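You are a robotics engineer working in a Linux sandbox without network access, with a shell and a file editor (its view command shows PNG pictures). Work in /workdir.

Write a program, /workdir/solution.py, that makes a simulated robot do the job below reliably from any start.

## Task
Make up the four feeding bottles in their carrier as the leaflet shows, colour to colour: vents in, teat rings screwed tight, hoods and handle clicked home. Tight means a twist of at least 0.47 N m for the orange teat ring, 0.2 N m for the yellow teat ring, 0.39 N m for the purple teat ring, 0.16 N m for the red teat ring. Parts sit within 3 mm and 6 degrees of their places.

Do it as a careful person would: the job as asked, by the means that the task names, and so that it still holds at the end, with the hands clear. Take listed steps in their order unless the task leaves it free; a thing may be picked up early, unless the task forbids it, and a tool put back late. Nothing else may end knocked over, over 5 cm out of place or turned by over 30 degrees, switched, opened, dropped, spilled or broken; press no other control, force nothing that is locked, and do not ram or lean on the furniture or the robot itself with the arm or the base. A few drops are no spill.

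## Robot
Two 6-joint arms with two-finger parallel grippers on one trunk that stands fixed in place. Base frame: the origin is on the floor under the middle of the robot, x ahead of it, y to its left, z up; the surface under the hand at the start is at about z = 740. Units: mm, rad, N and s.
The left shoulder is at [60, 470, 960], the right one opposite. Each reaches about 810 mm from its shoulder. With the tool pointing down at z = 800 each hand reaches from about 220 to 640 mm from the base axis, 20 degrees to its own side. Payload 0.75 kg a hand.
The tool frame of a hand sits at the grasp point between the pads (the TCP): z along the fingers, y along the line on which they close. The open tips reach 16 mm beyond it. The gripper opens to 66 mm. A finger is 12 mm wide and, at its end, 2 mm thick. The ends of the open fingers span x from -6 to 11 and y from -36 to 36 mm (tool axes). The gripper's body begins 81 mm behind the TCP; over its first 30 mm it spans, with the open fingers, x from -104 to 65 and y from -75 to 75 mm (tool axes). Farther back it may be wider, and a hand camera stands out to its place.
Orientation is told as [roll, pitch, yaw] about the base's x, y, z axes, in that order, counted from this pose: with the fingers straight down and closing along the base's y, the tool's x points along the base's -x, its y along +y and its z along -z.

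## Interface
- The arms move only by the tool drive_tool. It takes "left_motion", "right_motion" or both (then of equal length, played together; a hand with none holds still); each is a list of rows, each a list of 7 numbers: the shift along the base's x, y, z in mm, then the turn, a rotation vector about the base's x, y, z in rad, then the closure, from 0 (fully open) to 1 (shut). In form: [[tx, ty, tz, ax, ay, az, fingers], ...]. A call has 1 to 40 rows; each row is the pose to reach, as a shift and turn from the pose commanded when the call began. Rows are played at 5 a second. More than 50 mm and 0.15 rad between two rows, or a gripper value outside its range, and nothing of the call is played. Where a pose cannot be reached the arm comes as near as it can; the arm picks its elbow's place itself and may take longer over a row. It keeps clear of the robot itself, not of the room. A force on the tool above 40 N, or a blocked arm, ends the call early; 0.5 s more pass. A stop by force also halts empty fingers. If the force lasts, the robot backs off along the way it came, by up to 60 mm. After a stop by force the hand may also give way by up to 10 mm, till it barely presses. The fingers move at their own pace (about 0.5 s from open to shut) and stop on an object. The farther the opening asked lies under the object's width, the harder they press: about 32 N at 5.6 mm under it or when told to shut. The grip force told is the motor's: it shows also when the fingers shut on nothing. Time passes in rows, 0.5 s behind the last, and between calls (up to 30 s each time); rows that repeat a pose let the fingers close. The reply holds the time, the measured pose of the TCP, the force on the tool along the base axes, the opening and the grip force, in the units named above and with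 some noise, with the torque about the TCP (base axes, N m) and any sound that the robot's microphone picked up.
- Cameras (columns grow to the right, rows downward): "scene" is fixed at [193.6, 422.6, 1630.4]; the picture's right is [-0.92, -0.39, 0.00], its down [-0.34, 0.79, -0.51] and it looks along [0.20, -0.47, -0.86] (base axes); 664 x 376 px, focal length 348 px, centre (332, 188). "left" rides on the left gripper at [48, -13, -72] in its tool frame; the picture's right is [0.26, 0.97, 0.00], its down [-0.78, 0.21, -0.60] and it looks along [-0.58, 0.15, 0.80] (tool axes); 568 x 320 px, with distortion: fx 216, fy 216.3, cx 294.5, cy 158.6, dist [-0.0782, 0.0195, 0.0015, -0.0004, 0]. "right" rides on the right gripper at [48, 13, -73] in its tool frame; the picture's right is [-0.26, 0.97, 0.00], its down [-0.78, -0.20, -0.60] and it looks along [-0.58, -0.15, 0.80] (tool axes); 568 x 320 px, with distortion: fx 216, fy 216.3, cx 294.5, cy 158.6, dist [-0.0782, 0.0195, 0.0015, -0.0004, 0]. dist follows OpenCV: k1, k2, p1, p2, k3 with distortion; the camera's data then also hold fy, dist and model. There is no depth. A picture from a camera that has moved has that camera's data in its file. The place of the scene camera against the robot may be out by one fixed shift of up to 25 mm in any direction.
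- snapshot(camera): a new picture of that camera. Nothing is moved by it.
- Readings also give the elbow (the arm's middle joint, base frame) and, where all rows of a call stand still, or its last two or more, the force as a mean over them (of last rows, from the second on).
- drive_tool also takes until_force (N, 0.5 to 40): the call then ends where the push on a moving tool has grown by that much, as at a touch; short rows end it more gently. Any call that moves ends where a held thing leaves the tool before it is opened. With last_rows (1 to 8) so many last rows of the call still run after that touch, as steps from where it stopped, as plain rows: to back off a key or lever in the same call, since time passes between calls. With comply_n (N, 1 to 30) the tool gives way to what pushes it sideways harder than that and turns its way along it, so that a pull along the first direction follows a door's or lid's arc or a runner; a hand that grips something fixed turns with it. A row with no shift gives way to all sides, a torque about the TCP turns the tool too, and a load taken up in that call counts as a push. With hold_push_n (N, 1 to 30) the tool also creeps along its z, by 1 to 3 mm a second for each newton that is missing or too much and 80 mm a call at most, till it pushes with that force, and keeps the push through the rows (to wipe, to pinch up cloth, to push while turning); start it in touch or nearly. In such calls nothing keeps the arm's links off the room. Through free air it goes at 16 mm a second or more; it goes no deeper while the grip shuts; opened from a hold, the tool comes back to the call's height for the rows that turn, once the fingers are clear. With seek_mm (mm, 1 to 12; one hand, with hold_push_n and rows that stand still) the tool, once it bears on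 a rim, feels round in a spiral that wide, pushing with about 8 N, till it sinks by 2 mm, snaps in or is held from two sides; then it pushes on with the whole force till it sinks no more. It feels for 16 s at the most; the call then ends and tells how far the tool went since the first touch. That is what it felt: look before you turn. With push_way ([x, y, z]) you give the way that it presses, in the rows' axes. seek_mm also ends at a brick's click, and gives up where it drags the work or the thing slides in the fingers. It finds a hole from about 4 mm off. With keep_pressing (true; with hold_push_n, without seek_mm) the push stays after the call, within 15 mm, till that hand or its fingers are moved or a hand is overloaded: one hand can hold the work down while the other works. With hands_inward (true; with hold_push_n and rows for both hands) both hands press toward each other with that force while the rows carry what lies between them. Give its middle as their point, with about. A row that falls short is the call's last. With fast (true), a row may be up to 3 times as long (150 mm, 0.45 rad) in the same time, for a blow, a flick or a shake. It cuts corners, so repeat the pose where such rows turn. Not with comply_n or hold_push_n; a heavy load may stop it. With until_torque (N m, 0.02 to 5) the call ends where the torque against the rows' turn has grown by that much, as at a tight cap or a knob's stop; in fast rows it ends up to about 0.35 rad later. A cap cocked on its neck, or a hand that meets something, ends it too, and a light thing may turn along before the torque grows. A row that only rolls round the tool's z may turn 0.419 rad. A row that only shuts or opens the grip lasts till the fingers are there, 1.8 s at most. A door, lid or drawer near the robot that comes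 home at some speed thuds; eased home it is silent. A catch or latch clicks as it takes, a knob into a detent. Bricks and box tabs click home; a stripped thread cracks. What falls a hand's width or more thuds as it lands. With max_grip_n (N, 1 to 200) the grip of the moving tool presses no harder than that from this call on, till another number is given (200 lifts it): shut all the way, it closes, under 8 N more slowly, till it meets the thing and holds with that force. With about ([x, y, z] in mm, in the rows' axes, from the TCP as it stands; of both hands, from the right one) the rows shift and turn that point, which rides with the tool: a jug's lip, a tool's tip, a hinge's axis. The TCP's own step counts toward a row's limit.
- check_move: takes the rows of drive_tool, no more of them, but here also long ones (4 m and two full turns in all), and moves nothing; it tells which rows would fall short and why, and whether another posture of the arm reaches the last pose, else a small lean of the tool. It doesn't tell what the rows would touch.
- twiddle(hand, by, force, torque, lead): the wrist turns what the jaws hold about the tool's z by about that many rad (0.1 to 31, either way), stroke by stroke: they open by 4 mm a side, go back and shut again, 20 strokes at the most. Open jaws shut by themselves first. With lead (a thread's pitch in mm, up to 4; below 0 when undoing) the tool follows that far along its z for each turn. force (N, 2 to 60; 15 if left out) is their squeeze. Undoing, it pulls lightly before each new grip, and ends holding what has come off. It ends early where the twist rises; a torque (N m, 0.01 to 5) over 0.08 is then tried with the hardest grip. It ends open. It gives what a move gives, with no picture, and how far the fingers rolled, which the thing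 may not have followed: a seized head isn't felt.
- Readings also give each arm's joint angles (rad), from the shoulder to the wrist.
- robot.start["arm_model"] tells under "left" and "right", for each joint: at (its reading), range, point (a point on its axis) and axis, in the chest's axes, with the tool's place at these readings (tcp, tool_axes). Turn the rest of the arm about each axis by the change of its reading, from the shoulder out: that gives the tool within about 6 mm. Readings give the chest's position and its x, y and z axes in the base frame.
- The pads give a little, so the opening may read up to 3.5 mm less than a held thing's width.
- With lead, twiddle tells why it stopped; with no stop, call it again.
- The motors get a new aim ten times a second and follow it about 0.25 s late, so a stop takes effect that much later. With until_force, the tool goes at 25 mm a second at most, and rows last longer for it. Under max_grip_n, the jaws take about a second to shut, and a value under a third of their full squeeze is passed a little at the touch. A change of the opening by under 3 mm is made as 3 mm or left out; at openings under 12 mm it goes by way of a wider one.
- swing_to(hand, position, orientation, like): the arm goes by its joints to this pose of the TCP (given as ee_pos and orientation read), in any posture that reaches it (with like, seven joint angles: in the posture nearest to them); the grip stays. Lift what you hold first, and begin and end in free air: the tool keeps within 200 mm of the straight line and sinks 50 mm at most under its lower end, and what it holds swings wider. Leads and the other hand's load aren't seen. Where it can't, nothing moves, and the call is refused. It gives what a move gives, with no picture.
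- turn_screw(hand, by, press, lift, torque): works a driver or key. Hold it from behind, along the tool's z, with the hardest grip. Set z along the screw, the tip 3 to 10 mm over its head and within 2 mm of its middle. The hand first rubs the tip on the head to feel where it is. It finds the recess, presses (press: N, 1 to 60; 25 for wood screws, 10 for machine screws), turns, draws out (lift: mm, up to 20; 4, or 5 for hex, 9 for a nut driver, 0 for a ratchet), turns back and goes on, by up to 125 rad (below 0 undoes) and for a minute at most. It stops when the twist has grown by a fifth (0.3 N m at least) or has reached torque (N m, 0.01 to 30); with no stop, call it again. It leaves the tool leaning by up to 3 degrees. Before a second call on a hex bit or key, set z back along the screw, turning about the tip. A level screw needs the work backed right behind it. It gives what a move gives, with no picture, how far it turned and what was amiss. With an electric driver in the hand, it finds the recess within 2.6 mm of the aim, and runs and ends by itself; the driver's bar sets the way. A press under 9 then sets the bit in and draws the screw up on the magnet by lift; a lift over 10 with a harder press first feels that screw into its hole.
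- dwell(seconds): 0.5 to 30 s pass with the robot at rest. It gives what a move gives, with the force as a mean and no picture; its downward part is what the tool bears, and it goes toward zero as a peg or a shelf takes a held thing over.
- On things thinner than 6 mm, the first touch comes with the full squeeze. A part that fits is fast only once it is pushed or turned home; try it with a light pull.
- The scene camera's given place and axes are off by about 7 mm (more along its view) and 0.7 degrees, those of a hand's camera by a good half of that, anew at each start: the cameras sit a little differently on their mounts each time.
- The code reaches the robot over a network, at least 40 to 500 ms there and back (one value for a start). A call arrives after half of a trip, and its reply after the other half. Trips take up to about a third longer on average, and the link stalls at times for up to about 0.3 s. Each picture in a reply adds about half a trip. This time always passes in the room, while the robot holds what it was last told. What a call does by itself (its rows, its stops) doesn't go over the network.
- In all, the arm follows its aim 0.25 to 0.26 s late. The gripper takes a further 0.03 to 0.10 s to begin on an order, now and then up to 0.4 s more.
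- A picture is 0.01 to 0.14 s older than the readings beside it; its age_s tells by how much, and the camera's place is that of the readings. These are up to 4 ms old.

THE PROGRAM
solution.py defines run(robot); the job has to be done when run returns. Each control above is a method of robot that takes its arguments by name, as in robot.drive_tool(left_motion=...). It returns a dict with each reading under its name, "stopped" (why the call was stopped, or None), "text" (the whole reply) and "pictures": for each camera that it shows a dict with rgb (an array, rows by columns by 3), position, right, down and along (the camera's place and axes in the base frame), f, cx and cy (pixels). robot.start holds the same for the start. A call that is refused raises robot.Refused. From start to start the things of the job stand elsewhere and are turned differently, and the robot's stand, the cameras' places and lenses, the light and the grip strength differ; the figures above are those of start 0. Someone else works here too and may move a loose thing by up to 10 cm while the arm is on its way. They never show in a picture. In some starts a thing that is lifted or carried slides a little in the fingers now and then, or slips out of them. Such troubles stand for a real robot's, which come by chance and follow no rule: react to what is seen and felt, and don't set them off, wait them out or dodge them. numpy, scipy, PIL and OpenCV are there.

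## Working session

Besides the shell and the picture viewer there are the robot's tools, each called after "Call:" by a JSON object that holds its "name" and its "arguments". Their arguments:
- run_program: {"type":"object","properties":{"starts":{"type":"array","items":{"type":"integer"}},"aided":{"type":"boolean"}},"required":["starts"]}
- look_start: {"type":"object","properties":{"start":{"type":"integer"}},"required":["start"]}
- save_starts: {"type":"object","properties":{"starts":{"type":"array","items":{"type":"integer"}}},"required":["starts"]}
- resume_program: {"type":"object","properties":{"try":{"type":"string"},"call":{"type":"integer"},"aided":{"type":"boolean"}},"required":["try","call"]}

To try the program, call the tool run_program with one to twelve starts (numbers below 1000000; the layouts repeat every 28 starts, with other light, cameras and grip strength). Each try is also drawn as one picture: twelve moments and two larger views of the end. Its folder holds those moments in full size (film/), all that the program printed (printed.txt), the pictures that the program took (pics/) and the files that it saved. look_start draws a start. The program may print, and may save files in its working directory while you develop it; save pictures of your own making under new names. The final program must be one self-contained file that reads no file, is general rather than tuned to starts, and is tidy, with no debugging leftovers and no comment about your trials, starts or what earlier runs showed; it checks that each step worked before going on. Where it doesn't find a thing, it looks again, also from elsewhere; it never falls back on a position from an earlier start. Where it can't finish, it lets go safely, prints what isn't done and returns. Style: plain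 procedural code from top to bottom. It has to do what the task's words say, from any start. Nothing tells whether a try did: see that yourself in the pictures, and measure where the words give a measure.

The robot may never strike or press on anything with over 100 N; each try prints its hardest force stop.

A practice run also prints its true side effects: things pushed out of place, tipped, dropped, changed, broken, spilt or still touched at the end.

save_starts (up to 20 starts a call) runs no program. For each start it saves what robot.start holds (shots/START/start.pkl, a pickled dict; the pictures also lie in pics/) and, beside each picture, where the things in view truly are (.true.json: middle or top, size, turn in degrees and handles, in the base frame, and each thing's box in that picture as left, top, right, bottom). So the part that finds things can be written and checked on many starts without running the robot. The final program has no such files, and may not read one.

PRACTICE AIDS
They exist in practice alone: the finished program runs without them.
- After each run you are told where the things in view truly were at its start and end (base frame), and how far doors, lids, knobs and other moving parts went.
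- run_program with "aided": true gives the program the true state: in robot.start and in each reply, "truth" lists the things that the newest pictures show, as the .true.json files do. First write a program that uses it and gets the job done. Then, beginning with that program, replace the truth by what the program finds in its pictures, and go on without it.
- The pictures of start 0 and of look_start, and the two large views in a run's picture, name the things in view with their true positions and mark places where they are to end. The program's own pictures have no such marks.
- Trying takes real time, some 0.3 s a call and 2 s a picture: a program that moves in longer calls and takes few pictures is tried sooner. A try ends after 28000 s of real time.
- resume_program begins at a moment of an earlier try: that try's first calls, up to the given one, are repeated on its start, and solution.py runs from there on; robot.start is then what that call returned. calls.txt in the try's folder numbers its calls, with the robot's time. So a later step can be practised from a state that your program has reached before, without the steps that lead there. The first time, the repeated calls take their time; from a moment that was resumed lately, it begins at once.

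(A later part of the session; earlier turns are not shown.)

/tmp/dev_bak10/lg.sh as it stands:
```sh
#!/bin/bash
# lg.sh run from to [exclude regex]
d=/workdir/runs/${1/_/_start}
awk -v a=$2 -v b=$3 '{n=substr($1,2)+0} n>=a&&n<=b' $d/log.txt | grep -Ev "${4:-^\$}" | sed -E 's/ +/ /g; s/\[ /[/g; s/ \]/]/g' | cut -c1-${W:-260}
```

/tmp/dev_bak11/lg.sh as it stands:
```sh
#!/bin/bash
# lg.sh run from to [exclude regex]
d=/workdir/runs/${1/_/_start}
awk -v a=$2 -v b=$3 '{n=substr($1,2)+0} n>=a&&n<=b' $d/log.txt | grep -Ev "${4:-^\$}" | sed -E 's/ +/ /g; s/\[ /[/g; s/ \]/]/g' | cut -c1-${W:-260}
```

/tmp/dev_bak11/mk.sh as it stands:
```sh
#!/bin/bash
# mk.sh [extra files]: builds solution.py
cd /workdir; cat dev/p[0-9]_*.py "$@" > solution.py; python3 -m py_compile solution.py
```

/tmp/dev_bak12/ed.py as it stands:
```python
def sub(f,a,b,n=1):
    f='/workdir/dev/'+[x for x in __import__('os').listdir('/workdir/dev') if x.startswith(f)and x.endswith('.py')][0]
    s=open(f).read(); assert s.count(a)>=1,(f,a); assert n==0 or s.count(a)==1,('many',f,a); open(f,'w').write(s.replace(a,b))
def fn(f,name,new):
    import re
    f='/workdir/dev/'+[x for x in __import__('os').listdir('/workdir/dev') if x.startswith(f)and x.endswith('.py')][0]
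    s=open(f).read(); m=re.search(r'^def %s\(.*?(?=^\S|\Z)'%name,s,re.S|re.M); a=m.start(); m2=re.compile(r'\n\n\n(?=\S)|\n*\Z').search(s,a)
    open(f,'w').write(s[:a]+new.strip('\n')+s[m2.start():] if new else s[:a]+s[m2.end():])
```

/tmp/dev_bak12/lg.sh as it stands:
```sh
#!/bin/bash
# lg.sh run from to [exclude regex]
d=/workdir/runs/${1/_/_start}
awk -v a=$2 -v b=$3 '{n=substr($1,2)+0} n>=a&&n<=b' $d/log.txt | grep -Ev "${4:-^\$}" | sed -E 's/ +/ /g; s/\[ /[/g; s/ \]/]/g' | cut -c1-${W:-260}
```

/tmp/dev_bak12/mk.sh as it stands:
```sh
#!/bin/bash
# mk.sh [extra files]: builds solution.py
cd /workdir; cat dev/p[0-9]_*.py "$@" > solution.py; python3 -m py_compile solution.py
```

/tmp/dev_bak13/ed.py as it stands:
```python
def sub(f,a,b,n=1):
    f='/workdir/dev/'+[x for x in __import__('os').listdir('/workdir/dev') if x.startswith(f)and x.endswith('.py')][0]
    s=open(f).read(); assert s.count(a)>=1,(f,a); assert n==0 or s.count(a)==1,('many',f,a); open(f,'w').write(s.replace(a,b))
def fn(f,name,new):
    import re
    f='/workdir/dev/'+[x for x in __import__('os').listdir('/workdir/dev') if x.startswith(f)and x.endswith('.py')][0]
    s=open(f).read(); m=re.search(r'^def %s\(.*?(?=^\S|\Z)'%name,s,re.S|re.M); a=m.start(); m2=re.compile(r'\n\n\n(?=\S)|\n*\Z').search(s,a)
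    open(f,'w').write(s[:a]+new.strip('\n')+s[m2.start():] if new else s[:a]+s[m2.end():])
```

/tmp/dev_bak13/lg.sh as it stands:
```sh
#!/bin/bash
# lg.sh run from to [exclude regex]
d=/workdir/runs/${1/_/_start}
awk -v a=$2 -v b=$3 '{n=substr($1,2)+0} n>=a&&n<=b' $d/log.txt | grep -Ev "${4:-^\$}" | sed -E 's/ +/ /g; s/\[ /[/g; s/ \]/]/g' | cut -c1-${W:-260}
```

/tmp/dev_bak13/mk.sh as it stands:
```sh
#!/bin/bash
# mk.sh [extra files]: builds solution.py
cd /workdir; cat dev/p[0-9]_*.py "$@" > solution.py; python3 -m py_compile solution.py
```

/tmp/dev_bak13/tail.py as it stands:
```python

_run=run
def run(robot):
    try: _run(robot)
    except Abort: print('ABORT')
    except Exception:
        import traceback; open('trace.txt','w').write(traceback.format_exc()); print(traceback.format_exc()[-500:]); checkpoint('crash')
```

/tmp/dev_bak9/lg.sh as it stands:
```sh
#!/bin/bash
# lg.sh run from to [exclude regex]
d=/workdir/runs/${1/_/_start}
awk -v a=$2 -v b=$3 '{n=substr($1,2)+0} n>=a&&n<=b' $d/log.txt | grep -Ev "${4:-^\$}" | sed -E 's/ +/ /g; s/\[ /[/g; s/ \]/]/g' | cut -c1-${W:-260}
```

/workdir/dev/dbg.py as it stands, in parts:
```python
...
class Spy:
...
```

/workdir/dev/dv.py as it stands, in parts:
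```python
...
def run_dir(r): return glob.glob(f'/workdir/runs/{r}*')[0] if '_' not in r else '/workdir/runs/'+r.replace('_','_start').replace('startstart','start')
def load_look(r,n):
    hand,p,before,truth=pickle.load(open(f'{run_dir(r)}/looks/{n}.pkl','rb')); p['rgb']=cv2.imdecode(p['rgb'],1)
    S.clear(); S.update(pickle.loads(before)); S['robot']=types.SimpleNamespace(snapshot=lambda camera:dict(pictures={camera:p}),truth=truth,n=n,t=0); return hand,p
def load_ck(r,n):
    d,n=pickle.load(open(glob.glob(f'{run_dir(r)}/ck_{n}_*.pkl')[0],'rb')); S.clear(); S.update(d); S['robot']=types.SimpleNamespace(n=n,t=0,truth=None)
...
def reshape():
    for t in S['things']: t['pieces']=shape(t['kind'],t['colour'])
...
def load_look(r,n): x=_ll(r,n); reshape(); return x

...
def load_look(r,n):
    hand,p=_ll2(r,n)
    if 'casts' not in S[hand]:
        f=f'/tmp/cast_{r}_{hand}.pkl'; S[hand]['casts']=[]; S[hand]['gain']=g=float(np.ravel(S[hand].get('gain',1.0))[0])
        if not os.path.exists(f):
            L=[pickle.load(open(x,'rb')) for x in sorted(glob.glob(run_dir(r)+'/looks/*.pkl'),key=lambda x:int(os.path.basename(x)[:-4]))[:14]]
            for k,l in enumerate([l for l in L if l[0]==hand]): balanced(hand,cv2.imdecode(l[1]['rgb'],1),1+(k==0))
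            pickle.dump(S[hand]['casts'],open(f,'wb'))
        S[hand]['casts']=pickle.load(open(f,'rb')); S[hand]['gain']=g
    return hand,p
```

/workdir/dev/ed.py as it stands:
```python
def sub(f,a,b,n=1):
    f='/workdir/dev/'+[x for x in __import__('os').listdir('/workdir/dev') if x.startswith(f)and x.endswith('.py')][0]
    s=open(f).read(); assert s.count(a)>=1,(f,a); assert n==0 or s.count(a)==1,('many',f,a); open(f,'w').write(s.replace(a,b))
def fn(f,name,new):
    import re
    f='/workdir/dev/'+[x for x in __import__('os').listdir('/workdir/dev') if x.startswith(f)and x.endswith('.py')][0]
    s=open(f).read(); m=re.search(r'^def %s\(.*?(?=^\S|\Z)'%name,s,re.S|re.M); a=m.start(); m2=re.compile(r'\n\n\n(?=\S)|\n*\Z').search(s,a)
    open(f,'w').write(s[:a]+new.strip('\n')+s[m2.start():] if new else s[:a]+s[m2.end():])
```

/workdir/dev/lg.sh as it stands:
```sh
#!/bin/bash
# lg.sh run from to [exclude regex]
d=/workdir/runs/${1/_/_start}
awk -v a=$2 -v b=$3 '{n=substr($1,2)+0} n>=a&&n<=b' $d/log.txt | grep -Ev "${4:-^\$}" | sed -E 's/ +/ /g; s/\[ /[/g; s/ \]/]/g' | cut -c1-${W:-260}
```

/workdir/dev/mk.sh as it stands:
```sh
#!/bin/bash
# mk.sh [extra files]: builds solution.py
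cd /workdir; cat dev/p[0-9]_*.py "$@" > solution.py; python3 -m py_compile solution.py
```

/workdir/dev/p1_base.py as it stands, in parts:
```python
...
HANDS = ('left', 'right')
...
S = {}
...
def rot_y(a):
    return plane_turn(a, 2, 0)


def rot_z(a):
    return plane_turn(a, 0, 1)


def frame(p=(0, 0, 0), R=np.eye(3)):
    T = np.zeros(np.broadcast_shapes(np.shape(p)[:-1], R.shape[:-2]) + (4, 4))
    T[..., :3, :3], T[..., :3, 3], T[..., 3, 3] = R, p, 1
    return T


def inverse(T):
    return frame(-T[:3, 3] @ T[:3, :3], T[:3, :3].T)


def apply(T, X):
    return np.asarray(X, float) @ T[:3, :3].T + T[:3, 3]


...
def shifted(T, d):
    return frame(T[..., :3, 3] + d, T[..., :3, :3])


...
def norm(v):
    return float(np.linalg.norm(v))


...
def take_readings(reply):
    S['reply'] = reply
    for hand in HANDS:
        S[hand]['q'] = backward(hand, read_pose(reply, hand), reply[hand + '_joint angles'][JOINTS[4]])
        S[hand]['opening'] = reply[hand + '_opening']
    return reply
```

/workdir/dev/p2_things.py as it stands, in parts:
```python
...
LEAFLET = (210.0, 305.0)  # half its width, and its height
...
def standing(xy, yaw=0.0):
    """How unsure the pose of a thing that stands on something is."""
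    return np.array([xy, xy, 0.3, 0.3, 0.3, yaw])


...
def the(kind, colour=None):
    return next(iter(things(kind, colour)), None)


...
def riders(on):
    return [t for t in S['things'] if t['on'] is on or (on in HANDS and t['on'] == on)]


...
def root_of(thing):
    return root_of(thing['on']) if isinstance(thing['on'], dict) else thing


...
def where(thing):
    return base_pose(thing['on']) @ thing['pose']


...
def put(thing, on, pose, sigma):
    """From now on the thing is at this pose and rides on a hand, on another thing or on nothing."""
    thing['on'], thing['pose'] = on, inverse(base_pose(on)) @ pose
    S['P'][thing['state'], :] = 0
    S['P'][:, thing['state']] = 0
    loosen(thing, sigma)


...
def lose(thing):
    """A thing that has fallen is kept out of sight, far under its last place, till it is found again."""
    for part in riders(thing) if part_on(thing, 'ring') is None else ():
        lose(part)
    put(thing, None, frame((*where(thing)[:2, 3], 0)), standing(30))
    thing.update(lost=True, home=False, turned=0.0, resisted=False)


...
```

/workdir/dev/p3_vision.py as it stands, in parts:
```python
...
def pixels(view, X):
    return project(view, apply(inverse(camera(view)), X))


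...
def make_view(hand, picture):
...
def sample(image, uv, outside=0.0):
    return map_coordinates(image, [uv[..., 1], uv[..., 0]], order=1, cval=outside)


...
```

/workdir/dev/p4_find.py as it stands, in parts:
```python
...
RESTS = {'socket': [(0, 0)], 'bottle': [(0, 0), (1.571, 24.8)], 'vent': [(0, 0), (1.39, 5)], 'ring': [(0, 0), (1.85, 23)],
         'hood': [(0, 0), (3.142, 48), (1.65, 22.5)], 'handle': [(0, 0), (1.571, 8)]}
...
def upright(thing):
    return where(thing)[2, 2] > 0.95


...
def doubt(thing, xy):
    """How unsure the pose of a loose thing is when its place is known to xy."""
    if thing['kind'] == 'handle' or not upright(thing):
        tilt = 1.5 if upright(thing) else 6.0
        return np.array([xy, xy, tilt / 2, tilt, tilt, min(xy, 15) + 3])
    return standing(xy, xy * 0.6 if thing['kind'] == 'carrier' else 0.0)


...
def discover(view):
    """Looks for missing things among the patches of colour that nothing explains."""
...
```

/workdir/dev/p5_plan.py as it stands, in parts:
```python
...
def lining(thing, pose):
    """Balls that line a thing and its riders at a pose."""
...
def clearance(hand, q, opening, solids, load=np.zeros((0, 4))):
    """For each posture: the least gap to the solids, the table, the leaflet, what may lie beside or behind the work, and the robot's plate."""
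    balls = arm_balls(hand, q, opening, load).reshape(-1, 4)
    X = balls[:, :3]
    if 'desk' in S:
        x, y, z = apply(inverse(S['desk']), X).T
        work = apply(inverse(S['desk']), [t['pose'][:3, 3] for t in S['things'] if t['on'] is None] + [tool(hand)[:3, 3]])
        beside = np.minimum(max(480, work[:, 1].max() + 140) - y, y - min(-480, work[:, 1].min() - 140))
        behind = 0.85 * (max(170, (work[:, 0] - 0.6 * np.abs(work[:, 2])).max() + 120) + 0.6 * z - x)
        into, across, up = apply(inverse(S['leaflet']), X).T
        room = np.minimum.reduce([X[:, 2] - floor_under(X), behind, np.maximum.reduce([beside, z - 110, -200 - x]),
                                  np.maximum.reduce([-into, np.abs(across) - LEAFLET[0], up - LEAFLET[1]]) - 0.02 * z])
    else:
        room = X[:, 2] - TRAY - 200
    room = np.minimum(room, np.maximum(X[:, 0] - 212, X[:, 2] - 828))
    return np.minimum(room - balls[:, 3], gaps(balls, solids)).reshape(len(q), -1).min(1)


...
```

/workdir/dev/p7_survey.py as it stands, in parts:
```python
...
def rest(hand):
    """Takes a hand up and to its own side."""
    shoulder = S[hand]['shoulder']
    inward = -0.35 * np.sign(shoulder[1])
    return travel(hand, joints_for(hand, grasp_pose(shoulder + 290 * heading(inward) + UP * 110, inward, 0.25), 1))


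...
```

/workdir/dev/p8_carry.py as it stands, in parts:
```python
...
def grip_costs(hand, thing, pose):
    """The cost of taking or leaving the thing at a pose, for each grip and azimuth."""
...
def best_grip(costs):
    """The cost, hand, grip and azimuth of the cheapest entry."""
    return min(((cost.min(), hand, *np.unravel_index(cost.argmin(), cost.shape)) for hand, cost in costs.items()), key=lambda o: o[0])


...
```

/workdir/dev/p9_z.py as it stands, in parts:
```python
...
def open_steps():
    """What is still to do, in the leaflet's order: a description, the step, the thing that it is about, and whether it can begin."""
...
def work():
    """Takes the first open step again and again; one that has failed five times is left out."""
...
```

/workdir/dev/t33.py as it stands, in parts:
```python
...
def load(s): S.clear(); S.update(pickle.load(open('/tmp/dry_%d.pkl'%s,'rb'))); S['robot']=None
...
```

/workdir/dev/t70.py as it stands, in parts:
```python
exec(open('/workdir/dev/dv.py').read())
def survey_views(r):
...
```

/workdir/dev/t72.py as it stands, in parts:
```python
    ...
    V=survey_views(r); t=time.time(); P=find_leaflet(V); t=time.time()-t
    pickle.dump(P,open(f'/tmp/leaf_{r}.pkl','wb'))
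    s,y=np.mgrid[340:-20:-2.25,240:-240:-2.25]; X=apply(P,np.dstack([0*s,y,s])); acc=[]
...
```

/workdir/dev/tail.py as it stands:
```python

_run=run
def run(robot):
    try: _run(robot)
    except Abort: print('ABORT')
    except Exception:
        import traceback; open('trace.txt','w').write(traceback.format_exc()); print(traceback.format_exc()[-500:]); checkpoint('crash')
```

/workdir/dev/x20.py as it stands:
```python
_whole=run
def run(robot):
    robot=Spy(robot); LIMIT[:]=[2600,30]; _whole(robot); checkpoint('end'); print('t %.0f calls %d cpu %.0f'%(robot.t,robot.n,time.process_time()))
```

View /workdir/v/a.png

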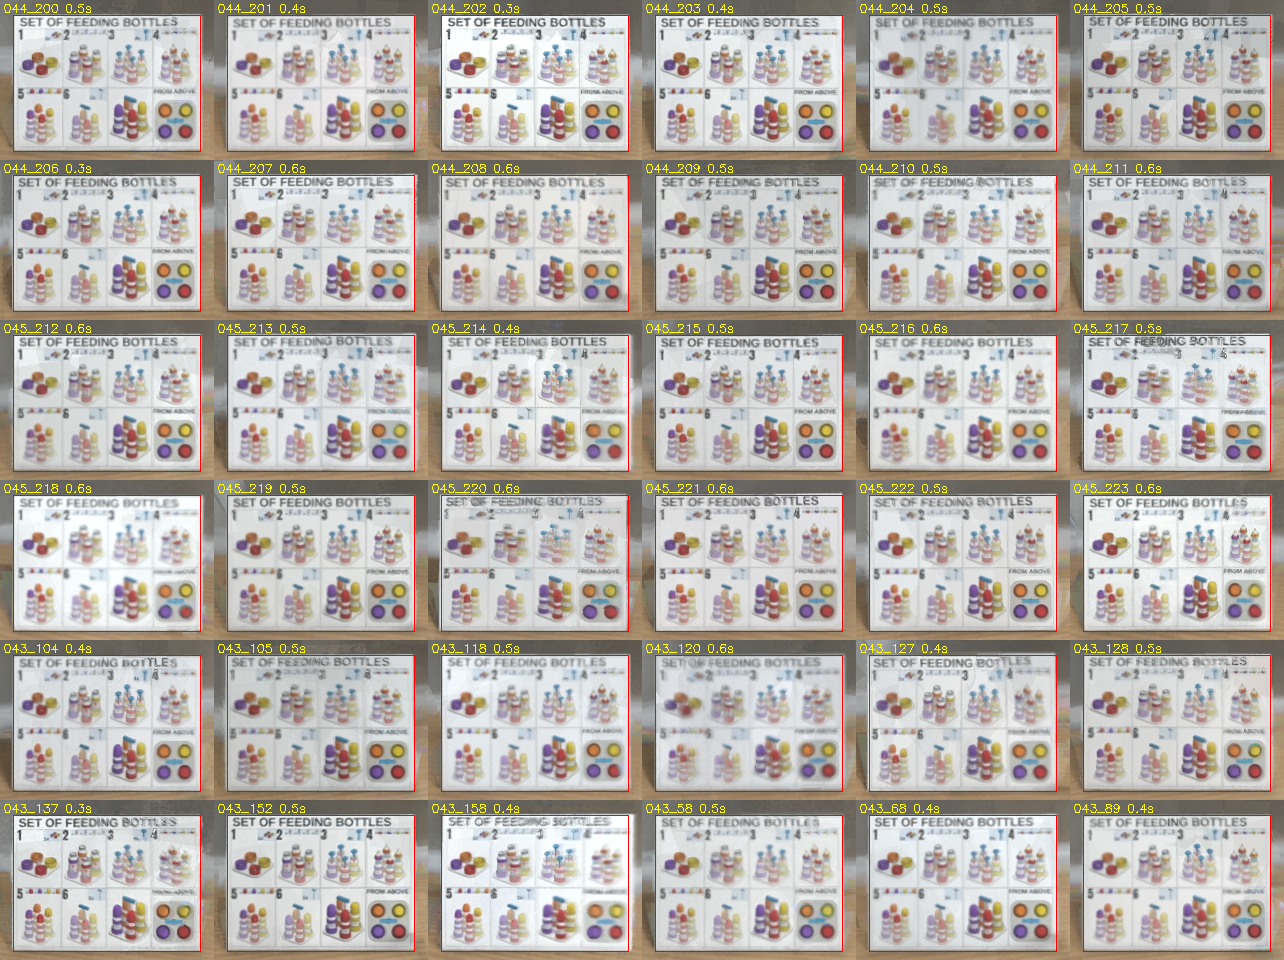

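```bash
cd /workdir/dev; python3 - <<'E'
from ed import *
sub('p5',"np.maximum.reduce([-into, np.abs(across) - LEAFLET[0], up - LEAFLET[1]]) - 0.02 * z])","np.maximum.reduce([-into, np.abs(across) - LEAFLET[0] - 10, up - LEAFLET[1]])])")
E
cat > t73.py <<'E'
exec(open('/workdir/dev/dv.py').read())
for r in sys.argv[1:]:
    d=run_dir(r); n0=min(int(os.path.basename(f).split('_')[1]) for f in glob.glob(d+'/ck_*screw*')); load_ck(r,n0); reshape()
    S['leaflet']=L=pickle.load(open(f'/tmp/leaf_{r}.pkl','rb')); F=L@frame(R=rot_y(-np.pi/6))
    for kind in ('bottle','ring','hood'):
      b=the(kind,'purple'); out=[]
      for p in riders(b): lose(p)
      tilt,h=[x for x in RESTS[kind] if 0<x[0]<3][0]
      for y,yaw in product((-130,0,130),(90,105,-90,-75,180,0)):
        R=F[:3,:3]@rot_z(np.radians(yaw))@rot_y(tilt); pose=frame(apply(F,(-100,y,h))-R[:,2]*(1,1,0)*b['bulk'][-1,2]/2,R)
        B=lining(b,pose); into=(apply(inverse(L),B[:,:3])[:,0]+B[:,3]).max(); pose=shifted(pose,F[:3,0]*(-into/.866))
        put(b,None,pose,doubt(b,2)); t=time.time()
        first={hd:grip_costs(hd,b,pose) for hd in HANDS}; c,hd,g,a=best_grip(first)
        out.append('%4.0f%s'%(c,hd[0]) if np.isfinite(c) else '    -')
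      print(r,kind[:4],F[:2,3].round(),' '.join(out)); lose(b)
E
python3 t73.py 044_200 044_205 045_212 045_219 045_223 044_211
```

```text
044_200 bott [762. -52.]     -     -     -     -    8r     -     -     -     -     -     -     -     -     -     -     -    8l     -
044_200 ring [762. -52.]     -     -     -     -     -     -     -     -     -     -     -     -     -     -     -     -     -     -
044_200 hood [762. -52.]     -     -     -     -     -     -     -     -     -     -     -     -     -     -     -     -     -     -
044_205 bott [655. -93.]     -    6r   19r   16r    1r     -     -     -   24r   26r     -     -   11l    3l     -     -     -     -
044_205 ring [655. -93.]   12r   10r   16r   13r    1r   10r     -     -     -   30r   26r     -     -     -     -     -     -     -
044_205 hood [655. -93.]   29r   20r   29r   15r    1r    1r   31r   29r     -   31r   32r   32r     -     -     -     -     -     -
045_212 bott [709. -55.]     -     -   18r   15r    1r     -     -     -   14r     -    8r     -     -     -     -     -    1l     -
045_212 ring [709. -55.]   26r   12r   12r   13r    2r     -     -     -     -     -     -     -     -     -     -     -     -     -
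045_212 hood [709. -55.]   29r   24r   31r   16r    2r    2r     -     -     -     -     -     -     -     -     -     -     -     -
045_219 bott [644. -45.]     -   14r     -     -   27r     -     -     -   10r     -     -     -   10l    1l     -     -    4l     -
045_219 ring [644. -45.]   17r   10r   14r   16r    1r     -     -     -     -     -     -     -   12l   12l     -     -    3l     -
045_219 hood [644. -45.]   29r   18r   29r   17r    2r    1r     -     -     -     -     -     -   29l   19l   30l   18l    4l    4l
045_223 bott [711.   9.]     -     -     -     -    1r     -     -     -     -     -     -     -   10l    1l     -     -    9l     -
045_223 ring [711.   9.]     -     -     -     -     -     -     -     -     -     -     -     -   12l   10l     -     -    7l     -
045_223 hood [711.   9.]     -     -     -     -     -     -     -     -     -     -     -     -   29l   21l   30l   18l    9l    9l
044_211 bott [633.  53.]     -   17l     -     -    3r     -   10l    1l     -     -    5l     -   10l    1l     -     -    1l     -
044_211 ring [633.  53.]     -   13r   13r   12r    3r     -   12l   11l     -     -    3l     -   11l   10l   12l   12l    1l     -
044_211 hood [633.  53.]   31r   29r   31r   19r    3r    2r   31l   24l   31l   18l    4l    3l   29l   21l   29l   15l    1l    1l
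```

```bash
cd /workdir/dev; cat ev.sh; cat > t74.py <<'E'
exec(open('/workdir/dev/dv.py').read())
import re
for d in sorted(sum([glob.glob('/workdir/runs/%s_*'%r) for r in sys.argv[1:]],[])):
    if not os.path.exists(d+'/log.txt'): continue
    L=open(d+'/log.txt').read().split('\n'); step=''
    for i,l in enumerate(L):
        if re.match(r'\[\d+ \d+\] (seat_bottle|fit_vent|screw_ring|click_hood|click_handle) ',l) and 'FAILED' not in l: step=l
        if 'left the' in l or 'slipped' in l or 'thud' in l or 'no longer' in l: print(d[-12:],step[:45],'|',l[:150])
E
python3 t74.py 041 042 043 044 045
```

```text
#!/bin/bash
# ev.sh run : events of each start
for d in /workdir/runs/$1_start*; do echo "== $(basename $d) $(grep -c ' pick [lr]' $d/log.txt) picks; taken $(grep -o 'taken [0-9.-]* [a-z]' $d/log.txt | sed 's/taken //; s/ //' | tr '\n' ' ') $(grep -o 'hardest press[^:]*: [0-9]*' $d/log.txt | tail -1 | sed 's/.*: /arm /')"
grep -E 'FAILED|ASTRAY| lose |renew_grip|left the tool|passed its|leant|blocked|thud|crack|REFUSED|out of reach| press ' $d/log.txt | grep -v 'viewpoint FAILED' | grep -v 'hardest press of base, trunk or arm so far: [0-9.]* N$' | sed -E 's/ +/ /g; s/^\[([0-9]+) [0-9]+\]/\1/; s/FAILED/!/; s/hardest press[^N]*N//; s/; the commanded.*//; s/drive stopped in row//; s/\[[^]]*\]//g; s/ arr| fn//g' | cut -c1-70 | tr '\n' ';' | cut -c1-${W:-700}; echo; done
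```

```bash
cd /workdir/dev; for r in 040 041 042 043 044 045; do for d in /workdir/runs/${r}_start*; do [ -f $d/log.txt ] && grep -E ' lose ' $d/log.txt | sed -E 's/ +/ /g' | cut -c1-60 | tr '\n' ';' | sed "s|^|$(basename $d) |" | cut -c1-220 | awk 'NF>0{print}'; done; done; cat dryall.sh; sed -n 1,40p dry.py
```

```text
045_start221 [96 131] lose yellow hood;
#!/bin/bash
cd /workdir/dev; echo "$@" | tr ' ' '\n' | xargs -P2 -I{} sh -c 'python3 dry.py {} > /tmp/dry_{}.txt 2>&1'
for s in "$@"; do cat /tmp/dry_$s.txt | sed -E "s/^ +([a-z]Bo:[lr]106[^ ]* ){4}/   /; s/[a-z]Bo:l106[^ ]* ~ [a-z]Bo:l74.88 [a-z]Ri:r7.0 ~ [a-z]Bo:l106[^ ]*/LONG/g; s/[a-z]Bo:l74.88 [a-z]Ri:r7.0/SHORT/g; s/'//g" | cut -c1-${W:-500}; done
# kinematic dry run of the whole job on true layouts: python3 dry.py [-v] starts...
exec(open('/workdir/dev/dv.py').read())
V='-v' in sys.argv; N={}; EV=[]; CUR=[0]
def cnt(k,n=1): N[k]=N.get(k,0)+n
def layout(s):
    st=pickle.load(open(f'/workdir/shots/{s}/start.pkl','rb')); begin(types.SimpleNamespace(start=st)); S['reply']['stopped']=None
    for t in json.load(open(f'/workdir/shots/{s}/pics/000_scene.true.json'))['things']:
        n=t['name']; c=n.split()[0]; p=np.array(t['centre']); yaw=np.radians(t['yaw'])
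        k='carrier' if 'carrier' in n else 'bottle' if 'banded' in n else 'ring' if 'ring' in n else 'hood' if 'hood' in n else 'vent' if 'vent' in n else None
        if k is None: continue
        if t['tilt']>10: R=rot_z(yaw-np.pi/2)@rot_y(np.radians(t['tilt'])); T=frame(p-37*R[:,2],R)
        else: T=frame((*p[:2],TABLE if k=='carrier' else TRAY),rot_z(yaw))
        add_thing(k,c if c in COLOURS else None,T,np.zeros(6))
    for c in COLOURS:
        if not the('hood',c): o=things('hood')[0]['colour']; add_thing('hood',c,shifted(where(the('ring',c)),where(the('hood',o))[:3,3]-where(the('ring',o))[:3,3]),np.zeros(6))
    trays=[where(add_tray('left',('bottle',),[])),where(add_tray('right',('ring','hood'),[]))]
    add_thing('handle',None,trays[1]@frame((82,0,0)),np.zeros(6))
    across=trays[0][:3,3]-trays[1][:3,3]
    S['desk']=frame((*where(the('carrier'))[:2,3],TRAY),rot_z(np.arctan2(-across[0],across[1])+0.05))
def look(hand):
    cnt('look'); cnt('t',.3)
    for t in S['things']: t['support']=1.; t['shown']=True
def drive(hand,aims,**o):
    cnt('call'); cnt('t',1+.2*len(paced(hand,aims))); S[hand]['q']=aims[-1]+sag(hand,aims[-1]); S[hand]['lag']=np.zeros(6); fingers(hand); return not(o.get('until_torque')==.07)
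def follow(hand,path,free=True,**o):
    r=drive(hand,[q-sag(hand,q) for q in path+path[-1:]],**o); S[hand]['q']=np.array(path[-1]) if r else np.array(path[len(path)//2]); return r
def swing_wrist(hand,q): cnt('swing'); cnt('t',3); S[hand]['q']=q; return True
def fingers(hand):
    o=OPEN*(1-S[hand]['closure']); P=tool(hand)[:3,3]
    if held_by(hand): o=max(o,held_by(hand)['width']-1.5)
    elif o==0 and TARGET[0]: o=TARGET[0]-1.5
    S[hand]['opening']=o
TARGET=[47]
def lean_on(hand,q,f,rows=3): cnt('t',1.7); cnt('call'); S[hand]['q']=q; S['snapped']|=bool(f[2]<-20); return True
def felt_twist(): return .12
def tighten(*a): cnt("t",10); S["right"]["q"]=np.r_[S["right"]["q"][:5],1.0]; return .6
def wrapf(name,pre=None):
    f=globals()[name]
    def g(*a,**k):
        if pre: pre(*a)
```

```bash
cd /workdir/runs; grep -n "lose" ../dev/dbg.py | cut -c1-200; for d in 03[0-9]_start* 04[0-5]_start*; do [ -f $d/log.txt ] && grep -E "left the|thud|slip| lose " $d/log.txt | sed -E 's/ +/ /g' | cut -c1-90 | head -3 | tr '\n' ';' | sed "s|^|$d |" | cut -c1-240 | awk 'NF>0{print}'; done; ls -d 03[0-9]_start* 04[0-5]_start* | wc -l
```

```text
110:for _n in('land_ring','start_thread','tighten','run_down','leave_to_right','renew_grip','lose','release_ring','hold_out','put_down','search'): trace(_n)
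030_start41 [358 474] !! drive stopped in row 4 (left hand): the held thing left the tool; the command;[358 474] lose red bottle;[358 474] lose vent;
032_start54 [1082 1434] !! drive heard: thud;
045_start221 [96 131] lose yellow hood;
74
```

```bash
cd /workdir/dev; python3 - <<'E'
s=open('dry.py').read()
s=s.replace("across[1])+0.05))\n","across[1])+0.05)); S['leaflet']=S['desk']@frame((190,-40,-4),rot_y(np.pi/6))\n",1); open('dry.py','w').write(s)
E
W=200 ./dryall.sh 3 9; ./mk.sh dev/dbg.py dev/x20.py dev/tail.py; sed -n '575,604p' /workdir/runs/046_start227/calls.txt | tr '\n' ';'; python3 - <<'E'
import json
for n in ('586_left','597_right','600_right','613_left'):
    d=json.load(open(f'/workdir/runs/046_start227/pics/{n}.json')); print(n,{k:d[k] for k in d if k in('position','time_s','age_s')})
E
```

```text
== 3 OK {pick: 24, call: 373, t: 977, look: 191, swing: 10} cpu 84
   Ve:l73/30 Ve:l73/20 Ve:l73/80 Ve:l73/90 LONG yBo:l106/10 ~ SHORT HO SHORT SHORT pHo:r14/40f rHo:r14/20f oHo:r14/10 yHo:r14/10f Ha:r187/70
== 9 OK {pick: 24, call: 379, t: 995, look: 194, swing: 8} cpu 96
   Ve:l73/50 Ve:l73/50 Ve:r73/40 Ve:l73/80f rBo:r106/30 ~ SHORT ~ rBo:r106/30 pBo:r106/10 ~ SHORT<12> HO SHORT SHORT yHo:r14/40f rHo:r14/30f oHo:r14/20 pHo:r14/10 Ha:r187/50
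575 933.4 s drive_tool;576 933.6 s snapshot;577 935.7 s drive_tool;578 935.9 s snapshot;579 938.1 s drive_tool;580 938.3 s snapshot;581 941.2 s drive_tool;582 941.5 s snapshot;583 944.4 s drive_tool;584 944.6 s snapshot;585 947.0 s drive_tool;586 947.2 s snapshot;587 949.7 s drive_tool;588 949.9 s snapshot;589 952.8 s drive_tool;590 953.1 s snapshot;591 955.3 s drive_tool;592 955.5 s snapshot;593 958.1 s drive_tool;594 958.4 s snapshot;595 962.3 s drive_tool;596 962.5 s snapshot;597 964.6 s drive_tool;598 964.9 s snapshot;599 967.5 s drive_tool;600 967.7 s snapshot;601 970.2 s drive_tool;602 970.5 s snapshot;603 972.9 s drive_tool;604 973.2 s snapshot;586_left {'position': [473.4, 134.9, 825.5], 'age_s': 0.114}
597_right {'position': [360.8, -192.0, 860.3], 'age_s': 0.13}
600_right {'position': [270.0, -374.5, 1127.3], 'age_s': 0.136}
613_left {'position': [345.6, 132.5, 1071.3], 'age_s': 0.139}
```

Call:
{"name": "run_program", "arguments": {"starts": [227], "aided": true}}

```text
start 227: the program ran to its end; ended at 1415 s after 889 calls; force stops 0; side effects: none; picture: runs/047_start227/film.png
truly, at the start (base frame, mm): bottle carrier middle [412.0, 12.0, 758.0], turned 173.0 degrees; orange banded bottle middle [482.0, 253.0, 800.0], turned -91.0 degrees; vent tube middle [386.0, 426.0, 757.0], turned -169.0 degrees; yellow banded bottle middle [484.0, 385.0, 800.0], turned -91.0 degrees; vent tube middle [378.0, 322.0, 781.0], turned 89.0 degrees; purple banded bottle middle [480.0, 187.0, 800.0], turned -91.0 degrees; vent tube middle [379.0, 283.0, 755.0], turned -81.0 degrees; red banded bottle middle [483.0, 319.0, 800.0], turned -91.0 degrees; vent tube middle [375.0, 190.0, 781.0], turned 89.0 degrees; orange teat ring middle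 [397.0, -240.0, 772.0], turned 83.0 degrees; orange hood middle [465.0, -381.0, 768.0], turned 83.0 degrees; yellow teat ring middle [381.0, -371.0, 772.0], turned 83.0 degrees; yellow hood middle [473.0, -316.0, 768.0], turned 83.0 degrees; purple teat ring middle [405.0, -174.0, 772.0], turned 83.0 degrees; purple hood middle [481.0, -250.0, 768.0], turned 83.0 degrees; red teat ring middle [389.0, -305.0, 772.0], turned 83.0 degrees
truly, at the end (base frame, mm): bottle carrier middle [411.0, 13.0, 758.0], turned 174.0 degrees; orange banded bottle middle [450.0, -37.0, 802.0], turned -83.0 degrees; vent tube middle [460.0, 55.0, 825.0], turned 35.0 degrees; yellow banded bottle middle [360.0, -27.0, 802.0], turned -92.0 degrees; vent tube middle [360.0, -27.0, 825.0], turned 86.0 degrees; purple banded bottle middle [461.0, 55.0, 802.0], turned -105.0 degrees; vent tube middle [371.0, 65.0, 825.0], turned 66.0 degrees; red banded bottle middle [372.0, 64.0, 802.0], turned -118.0 degrees; vent tube middle [450.0, -36.0, 825.0], turned 55.0 degrees; orange teat ring middle [450.0, -37.0, 874.0], turned 69.0 degrees; orange hood middle [450.0, -37.0, 883.0], turned 54.0 degrees; yellow teat ring middle [360.0, -27.0, 874.0], turned 96.0 degrees; yellow hood middle [360.0, -27.0, 883.0], turned 87.0 degrees; purple teat ring middle [461.0, 55.0, 874.0], turned 36.0 degrees; purple hood middle [461.0, 55.0, 883.0], turned -140.0 degrees; red teat ring middle [372.0, 64.0, 874.0], turned 57.0 degrees
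t 1414 calls 889 cpu 167
```

```bash
cd /workdir/dev; grep -n "screw_ring" /workdir/runs/047_start227/log.txt | head; n=$(grep "screw_ring purple" /workdir/runs/047_start227/log.txt | head -1 | sed -E 's/^\[([0-9]+).*/\1/'); W=170 ./lg.sh 047_227 $n $((n+32)) 'zzz'
```

```text
215:[285 412] screw_ring orange ring
347:[450 701] screw_ring yellow ring
429:[554 879] screw_ring purple ring
494:[633 1011] screw_ring red ring
[554 879] look l 0.3s ok13 V3
[554 879] seen at [-0.7 0.4 1.2] [0.3 -0.3]
[554 879] put_down left
[554 879] put_down right
[554 879] screw_ring purple ring
[554 879] hold_out purple bottle purple ring
[554 879] grip h74 tilt 88 flip 0
[554 879] pick left purple bottle 0 57
[556 884] !! swing
[558 887] look l 0.3s ok6 yR4
[561 892] settle [3. -0.1 0.1] -> [1. 0. 1. 0.1 -0.6 0.] 2
[562 892] look l 0.3s ok7 
[566 898] shut l 48.6 32.5
[568 900] look l 0.3s ok4 pB*7(0,1,1|0) V4
[568 900] grip h7 tilt 0 flip 0
[568 900] pick right purple ring 0 9
[570 903] look r 0.3s ok8 pB*0(-1,0,0|0)
[573 906] look r 0.3s ok7 pB*0(-1,0,1|0)
[577 912] shut r 47.4 33.2
[579 914] look r 0.2s ok4 pR*9(1,0,1|-1) pB*0(0,1,0|0)
[579 914] rest right
[581 923] start_thread purple bottle purple ring
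[581 923] land_ring purple bottle purple ring
[583 929] look r 0.3s ok5 pR*8(-1,0,1|-1) pB*0(-1,0,1|0)
[584 929] look l 0.2s ok3 pR*7(-2,0,0|-2) pB*7(0,0,1|0)
[586 932] look l 0.2s ok2 pR*7(-2,0,1|0) pB*7(0,0,1|1) V0
```

```bash
cd /workdir/dev; cat > x25.py <<'E'
def run(robot):
    robot=Spy(robot); LIMIT[:]=[2600,12]
    print(robot.start['text'][:900])
    hand,p,before,truth=pickle.load(open('/workdir/runs/047_start227/looks/579.pkl','rb')); S.clear(); S.update(pickle.loads(before)); S['robot']=robot; robot.n=545
    lose(the('bottle','purple')); take_readings(robot.start)
    for h in HANDS: S[h]['lag']=np.zeros(6); S[h]['closure']=1.0
    work(); [rest(h) for h in HANDS]; print([s[0] for s in open_steps()])
E
./mk.sh dev/dbg.py dev/x25.py dev/tail.py
```

```text
(no output)
```

Call:
{"name": "resume_program", "arguments": {"try": "046_start227", "call": 545, "aided": true}}

```text
start 227: the program ran to its end; ended at 1561 s after 423 calls; force stops 0; side effects: none; picture: runs/048_start227/film.png
truly, at the start (base frame, mm): bottle carrier middle [412.0, 12.0, 758.0], turned 173.0 degrees; orange banded bottle middle [482.0, 253.0, 800.0], turned -91.0 degrees; vent tube middle [386.0, 426.0, 757.0], turned -169.0 degrees; yellow banded bottle middle [484.0, 385.0, 800.0], turned -91.0 degrees; vent tube middle [378.0, 322.0, 781.0], turned 89.0 degrees; purple banded bottle middle [480.0, 187.0, 800.0], turned -91.0 degrees; vent tube middle [379.0, 283.0, 755.0], turned -81.0 degrees; red banded bottle middle [483.0, 319.0, 800.0], turned -91.0 degrees; vent tube middle [375.0, 190.0, 781.0], turned 89.0 degrees; orange teat ring middle [397.0, -240.0, 772.0], turned 83.0 degrees; orange hood middle [465.0, -381.0, 768.0],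 turned 83.0 degrees; yellow teat ring middle [381.0, -371.0, 772.0], turned 83.0 degrees; yellow hood middle [473.0, -316.0, 768.0], turned 83.0 degrees; purple teat ring middle [405.0, -174.0, 772.0], turned 83.0 degrees; purple hood middle [481.0, -250.0, 768.0], turned 83.0 degrees; red teat ring middle [389.0, -305.0, 772.0], turned 83.0 degrees
truly, at the end (base frame, mm): bottle carrier middle [411.0, 12.0, 758.0], turned 173.0 degrees; orange banded bottle middle [451.0, -38.0, 802.0], turned -90.0 degrees; vent tube middle [372.0, 64.0, 825.0], turned 11.0 degrees; yellow banded bottle middle [360.0, -28.0, 802.0], turned -85.0 degrees; vent tube middle [359.0, -28.0, 825.0], turned 89.0 degrees; purple banded bottle middle [461.0, 52.0, 802.0], turned -8.0 degrees; vent tube middle [460.0, 52.0, 825.0], turned -99.0 degrees; red banded bottle middle [371.0, 63.0, 802.0], turned -119.0 degrees; vent tube middle [452.0, -38.0, 825.0], turned 58.0 degrees; orange teat ring middle [451.0, -38.0, 874.0], turned 55.0 degrees; orange hood middle [451.0, -38.0, 883.0], turned 60.0 degrees; yellow teat ring middle [360.0, -28.0, 874.0], turned 170.0 degrees; yellow hood middle [360.0, -28.0, 883.0], turned 85.0 degrees; purple teat ring middle [461.0, 52.0, 874.0], turned 42.0 degrees; purple hood middle [461.0, 52.0, 883.0], turned -141.0 degrees; red teat ring middle [371.0, 63.0, 874.0], turned 40.0 degrees
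time_s: 881.8
left_ee_pos: [476.4, 59.9, 1054.6]
left_orientation: [2.217, -1.497, 2.457]
left_ft_force: [0.0, -0.5, 0.7]
left_torque: [-0.01, 0.04, 0.04]
left_opening: 0.0
left_grip_force: 23.6
left_joint angles: [0.461, 0.55, 0.0, 1.501, -1.326, -1.222, 0.977]
left_elbow: [246.2, 377.8, 1185.1]
right_ee_pos: [336.0, -365.1, 1070.3]
right_orientation: [0.024, -0.269, 0.3]
right_ft_force: [0.3, 0.9, 1.0]
right_torque: [-0.05, 0.04, -0.01]
right_opening: 47.4
right_grip_force: 33.3
right_joint angles: [0.356, -0.387, 0.0, 1.95, 0.01, 1.311, 0.051]
right_elbow: [6.2, -490.1, 1260.0]
left joints allow a turn about the tool's z of: [4.014, -2.094]
chest position: [-0.1, 0.2, 959.9]
chest axes: [[1.0, 0.0, 0.0], [0.0, 1.0, 0.0], [0.0, 0.0, 1.0]]
heard: thud
stopped in row 6 (left hand): the held thing left the tool; the commanded pose is now the measured one
[]
```

```bash
cd /workdir/dev; W=900 ./ev.sh 048; W=140 ./lg.sh 048_227 545 660 'settle|seen at' | head -70
```

```text
== 048_start227 11 picks; taken 0.52p 0.27r  
545 lose purple bottle;545 lose vent;

[545 0] lose purple bottle
[545 0] lose vent
[545 0] put_down left
[545 0] put_down right
[546 0] look r 0.7s ok14 oR5(-2,0,1|0) pR*9(-1,1,1|0) pB!0(-154,-51,-709|-89) V5(0,-2,0|0) V!0
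[546 0] place right None [397.4 -241. 744.]
[548 886] look r 0.3s ok6 pR*9(1,0,0|1) pB!0(-154,-51,-709|-89) V!0
[551 891] lower 4 [-1.3 -1.1 0.4] [-0.7 0. 2.3] True
[552 892] lower -0 [1.5 -0.1 1.2] [-3.5 -2.3 3.8] True
[556 896] look r 0.4s ok6 pB!0(-154,-51,-709|-89) V!0
[556 896] seat_bottle purple bottle
[556 896] search fn [457.8 51.6 0.]
[556 896] put_down left
[556 896] put_down right
[558 901] !! swing
[560 904] look l 0.9s ok8 oR6(-2,0,1|0) pB!0(-154,-51,-709|-89) V9(-2,-1,2|-2)
[562 907] look l 0.6s ok11 oR7(-3,0,1|0) oB4(-2,0,0|0) V5(-1,-2,0|0) V9(-4,0,2|-2)
[564 913] look l 0.2s ok5 pB9(-1,0,2|0)
[566 922] look l 0.2s ok8 pB9(0,1,5|-1) V5(0,-2,0|0)
[566 922] grip h106 tilt 60 flip 1
[566 922] pick left purple bottle 14 0
[568 928] look l 0.2s ok3 
[572 933] look l 0.2s ok3 
[576 939] shut l 35.2 32.9
[578 940] look l 0.2s ok4 pB*8(-1,1,1|1)
[578 940] place left carrier [-45. -45. 6.] False
[581 949] look l 0.3s ok9 pB*7(0,-1,0|-1) V2
[582 949] look r 0.3s ok9 pB*8(0,-1,0|-1)
[586 955] lower 21 [1.2 -0.2 0.4] [-0.8 0.5 2.2] True
[587 956] lower -0 [1.6 -1. 2.7] [-6.1 3.3 2.2] True
[590 960] confirm purple bottle [-45. -45. 6.] left
[591 960] look l 0.2s ok10 
[592 960] look r 0.2s ok10 
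[592 960] put_down left
[592 960] put_down right
[592 960] fit_vent purple bottle
[592 960] search fn [433.7 286.7 744.]
[594 966] look l 0.2s ok1 
[596 970] look l 0.3s ok7 
[596 970] grip h73 tilt 70 flip 1
[596 970] pick left vent 14 2
[598 974] look l 0.2s ok2 
[602 978] look l 0.2s ok2 
[607 985] shut l 32.3 33.4
[609 987] look l 0.2s ok3 V*9(0,1,-1|-1)
[609 987] place left purple bottle [0. 0. 41.5] False
[612 994] look l 0.4s ok10 V*6(-2,-1,-2|-1)
[613 994] look r 0.3s ok8 V*7(-2,0,-1|-1)
[616 999] lower 61 [-1.3 0.4 -2.] [-0.1 0.7 2.8] True
[617 1001] lower 9 [0.5 0.1 1.7] [-5.7 3.3 1.6] True
[620 1005] confirm vent [0. 0. 41.5] left
[621 1005] look l 0.3s ok10 
[622 1005] look r 0.3s ok8 
[622 1005] put_down left
[622 1005] put_down right
[622 1005] screw_ring purple ring
[622 1005] hold_out purple bottle purple ring
[622 1005] grip h74 tilt 88 flip 0
[622 1005] pick left purple bottle 0 6
[624 1014] !! swing
[626 1018] look l 0.3s ok4 V0
[630 1022] look l 0.2s ok4 V0
[633 1027] shut l 49.3 33.4
[635 1029] look l 0.4s ok4 pB*6(-1,-1,1|0) V0
[635 1029] grip h7 tilt 0 flip 0
[635 1029] pick right purple ring 0 9
[637 1032] look r 0.3s ok6 pB*0(-1,0,0|0)
[639 1034] look r 0.2s ok4 pB*0(-1,-1,1|0)
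[643 1040] shut r 47.4 32.9
[645 1042] look r 0.4s ok6 pR*9(1,0,1|1) pB*0(-1,0,1|0)
```

```bash
cd /workdir/dev; cat > t75.py <<'E'
exec(open('/workdir/dev/dv.py').read())
t0=time.time(); tried=0; bad=0
for r in sys.argv[1:]:
    d=run_dir(r); n0=min(int(os.path.basename(f).split('_')[1]) for f in glob.glob(d+'/ck_*')); L=pickle.load(open(f'/tmp/leaf_{r}.pkl','rb'))
    ns=[n for n in sorted(int(os.path.basename(f)[:-4]) for f in glob.glob(d+'/looks/*.pkl')) if n>n0]; k=0
    for n in ns[::5]:
        hand,p=load_look(r,n); S['leaflet']=L; v=make_view(hand,p)
        uv=pixels(v,apply(L,[(0,-150,60),(0,0,60),(0,150,60)]))
        if (sample(v['hidden'],uv,1.0)<.3).sum()<2 or k>=7: continue
        k+=1; gone=[]
        for t in list(S['things']):
            if t['kind'] in ('bottle','ring','hood','vent','handle') and root_of(t)['on'] is None: gone.append((t,where(t)))
        for t,T in gone: put(t,None,frame((*T[:2,3],0)),standing(30)); t['lost']=True
        discover(v); tried+=1
        for t,T in gone:
            if not t['lost']:
                x=apply(inverse(L),where(t)[:3,3])
                if x[0]>-70 and min(norm(U[:3,3]-where(t)[:3,3]) for u,U in gone if u['kind']==t['kind'])>30: bad+=1; print(r,n,t['name'],x,'%.2f'%t['support'],t['points'],'upright' if upright(t) else 'lying')
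    if time.time()-t0>110: break
print(r,tried,bad)
E
(timeout 170 python3 t75.py 044_205 045_219 044_201 045_212 044_208 044_200 & timeout 170 python3 t75.py 045_223 045_218 044_203 045_214 044_210 044_211; wait)
```

```text
044_200 42 0
044_211 42 0
```

```bash
cd /workdir/dev; ./mk.sh; cp /workdir/solution.py /tmp/solution_clean_v2.py; diff /tmp/solution_clean_v1.py /workdir/solution.py | grep -c '^[<>]'; tail -12 /workdir/solution.py
```

```text
56

def run(robot):
    begin(robot)
    if not survey():
        print('Nothing is done. Not found:', ', '.join(missing(set(RESTS))))
        return
    work()
    for hand in HANDS:
        put_down(hand)
        rest(hand)
    for words, *_ in open_steps():
        print('Not done:', words)
```

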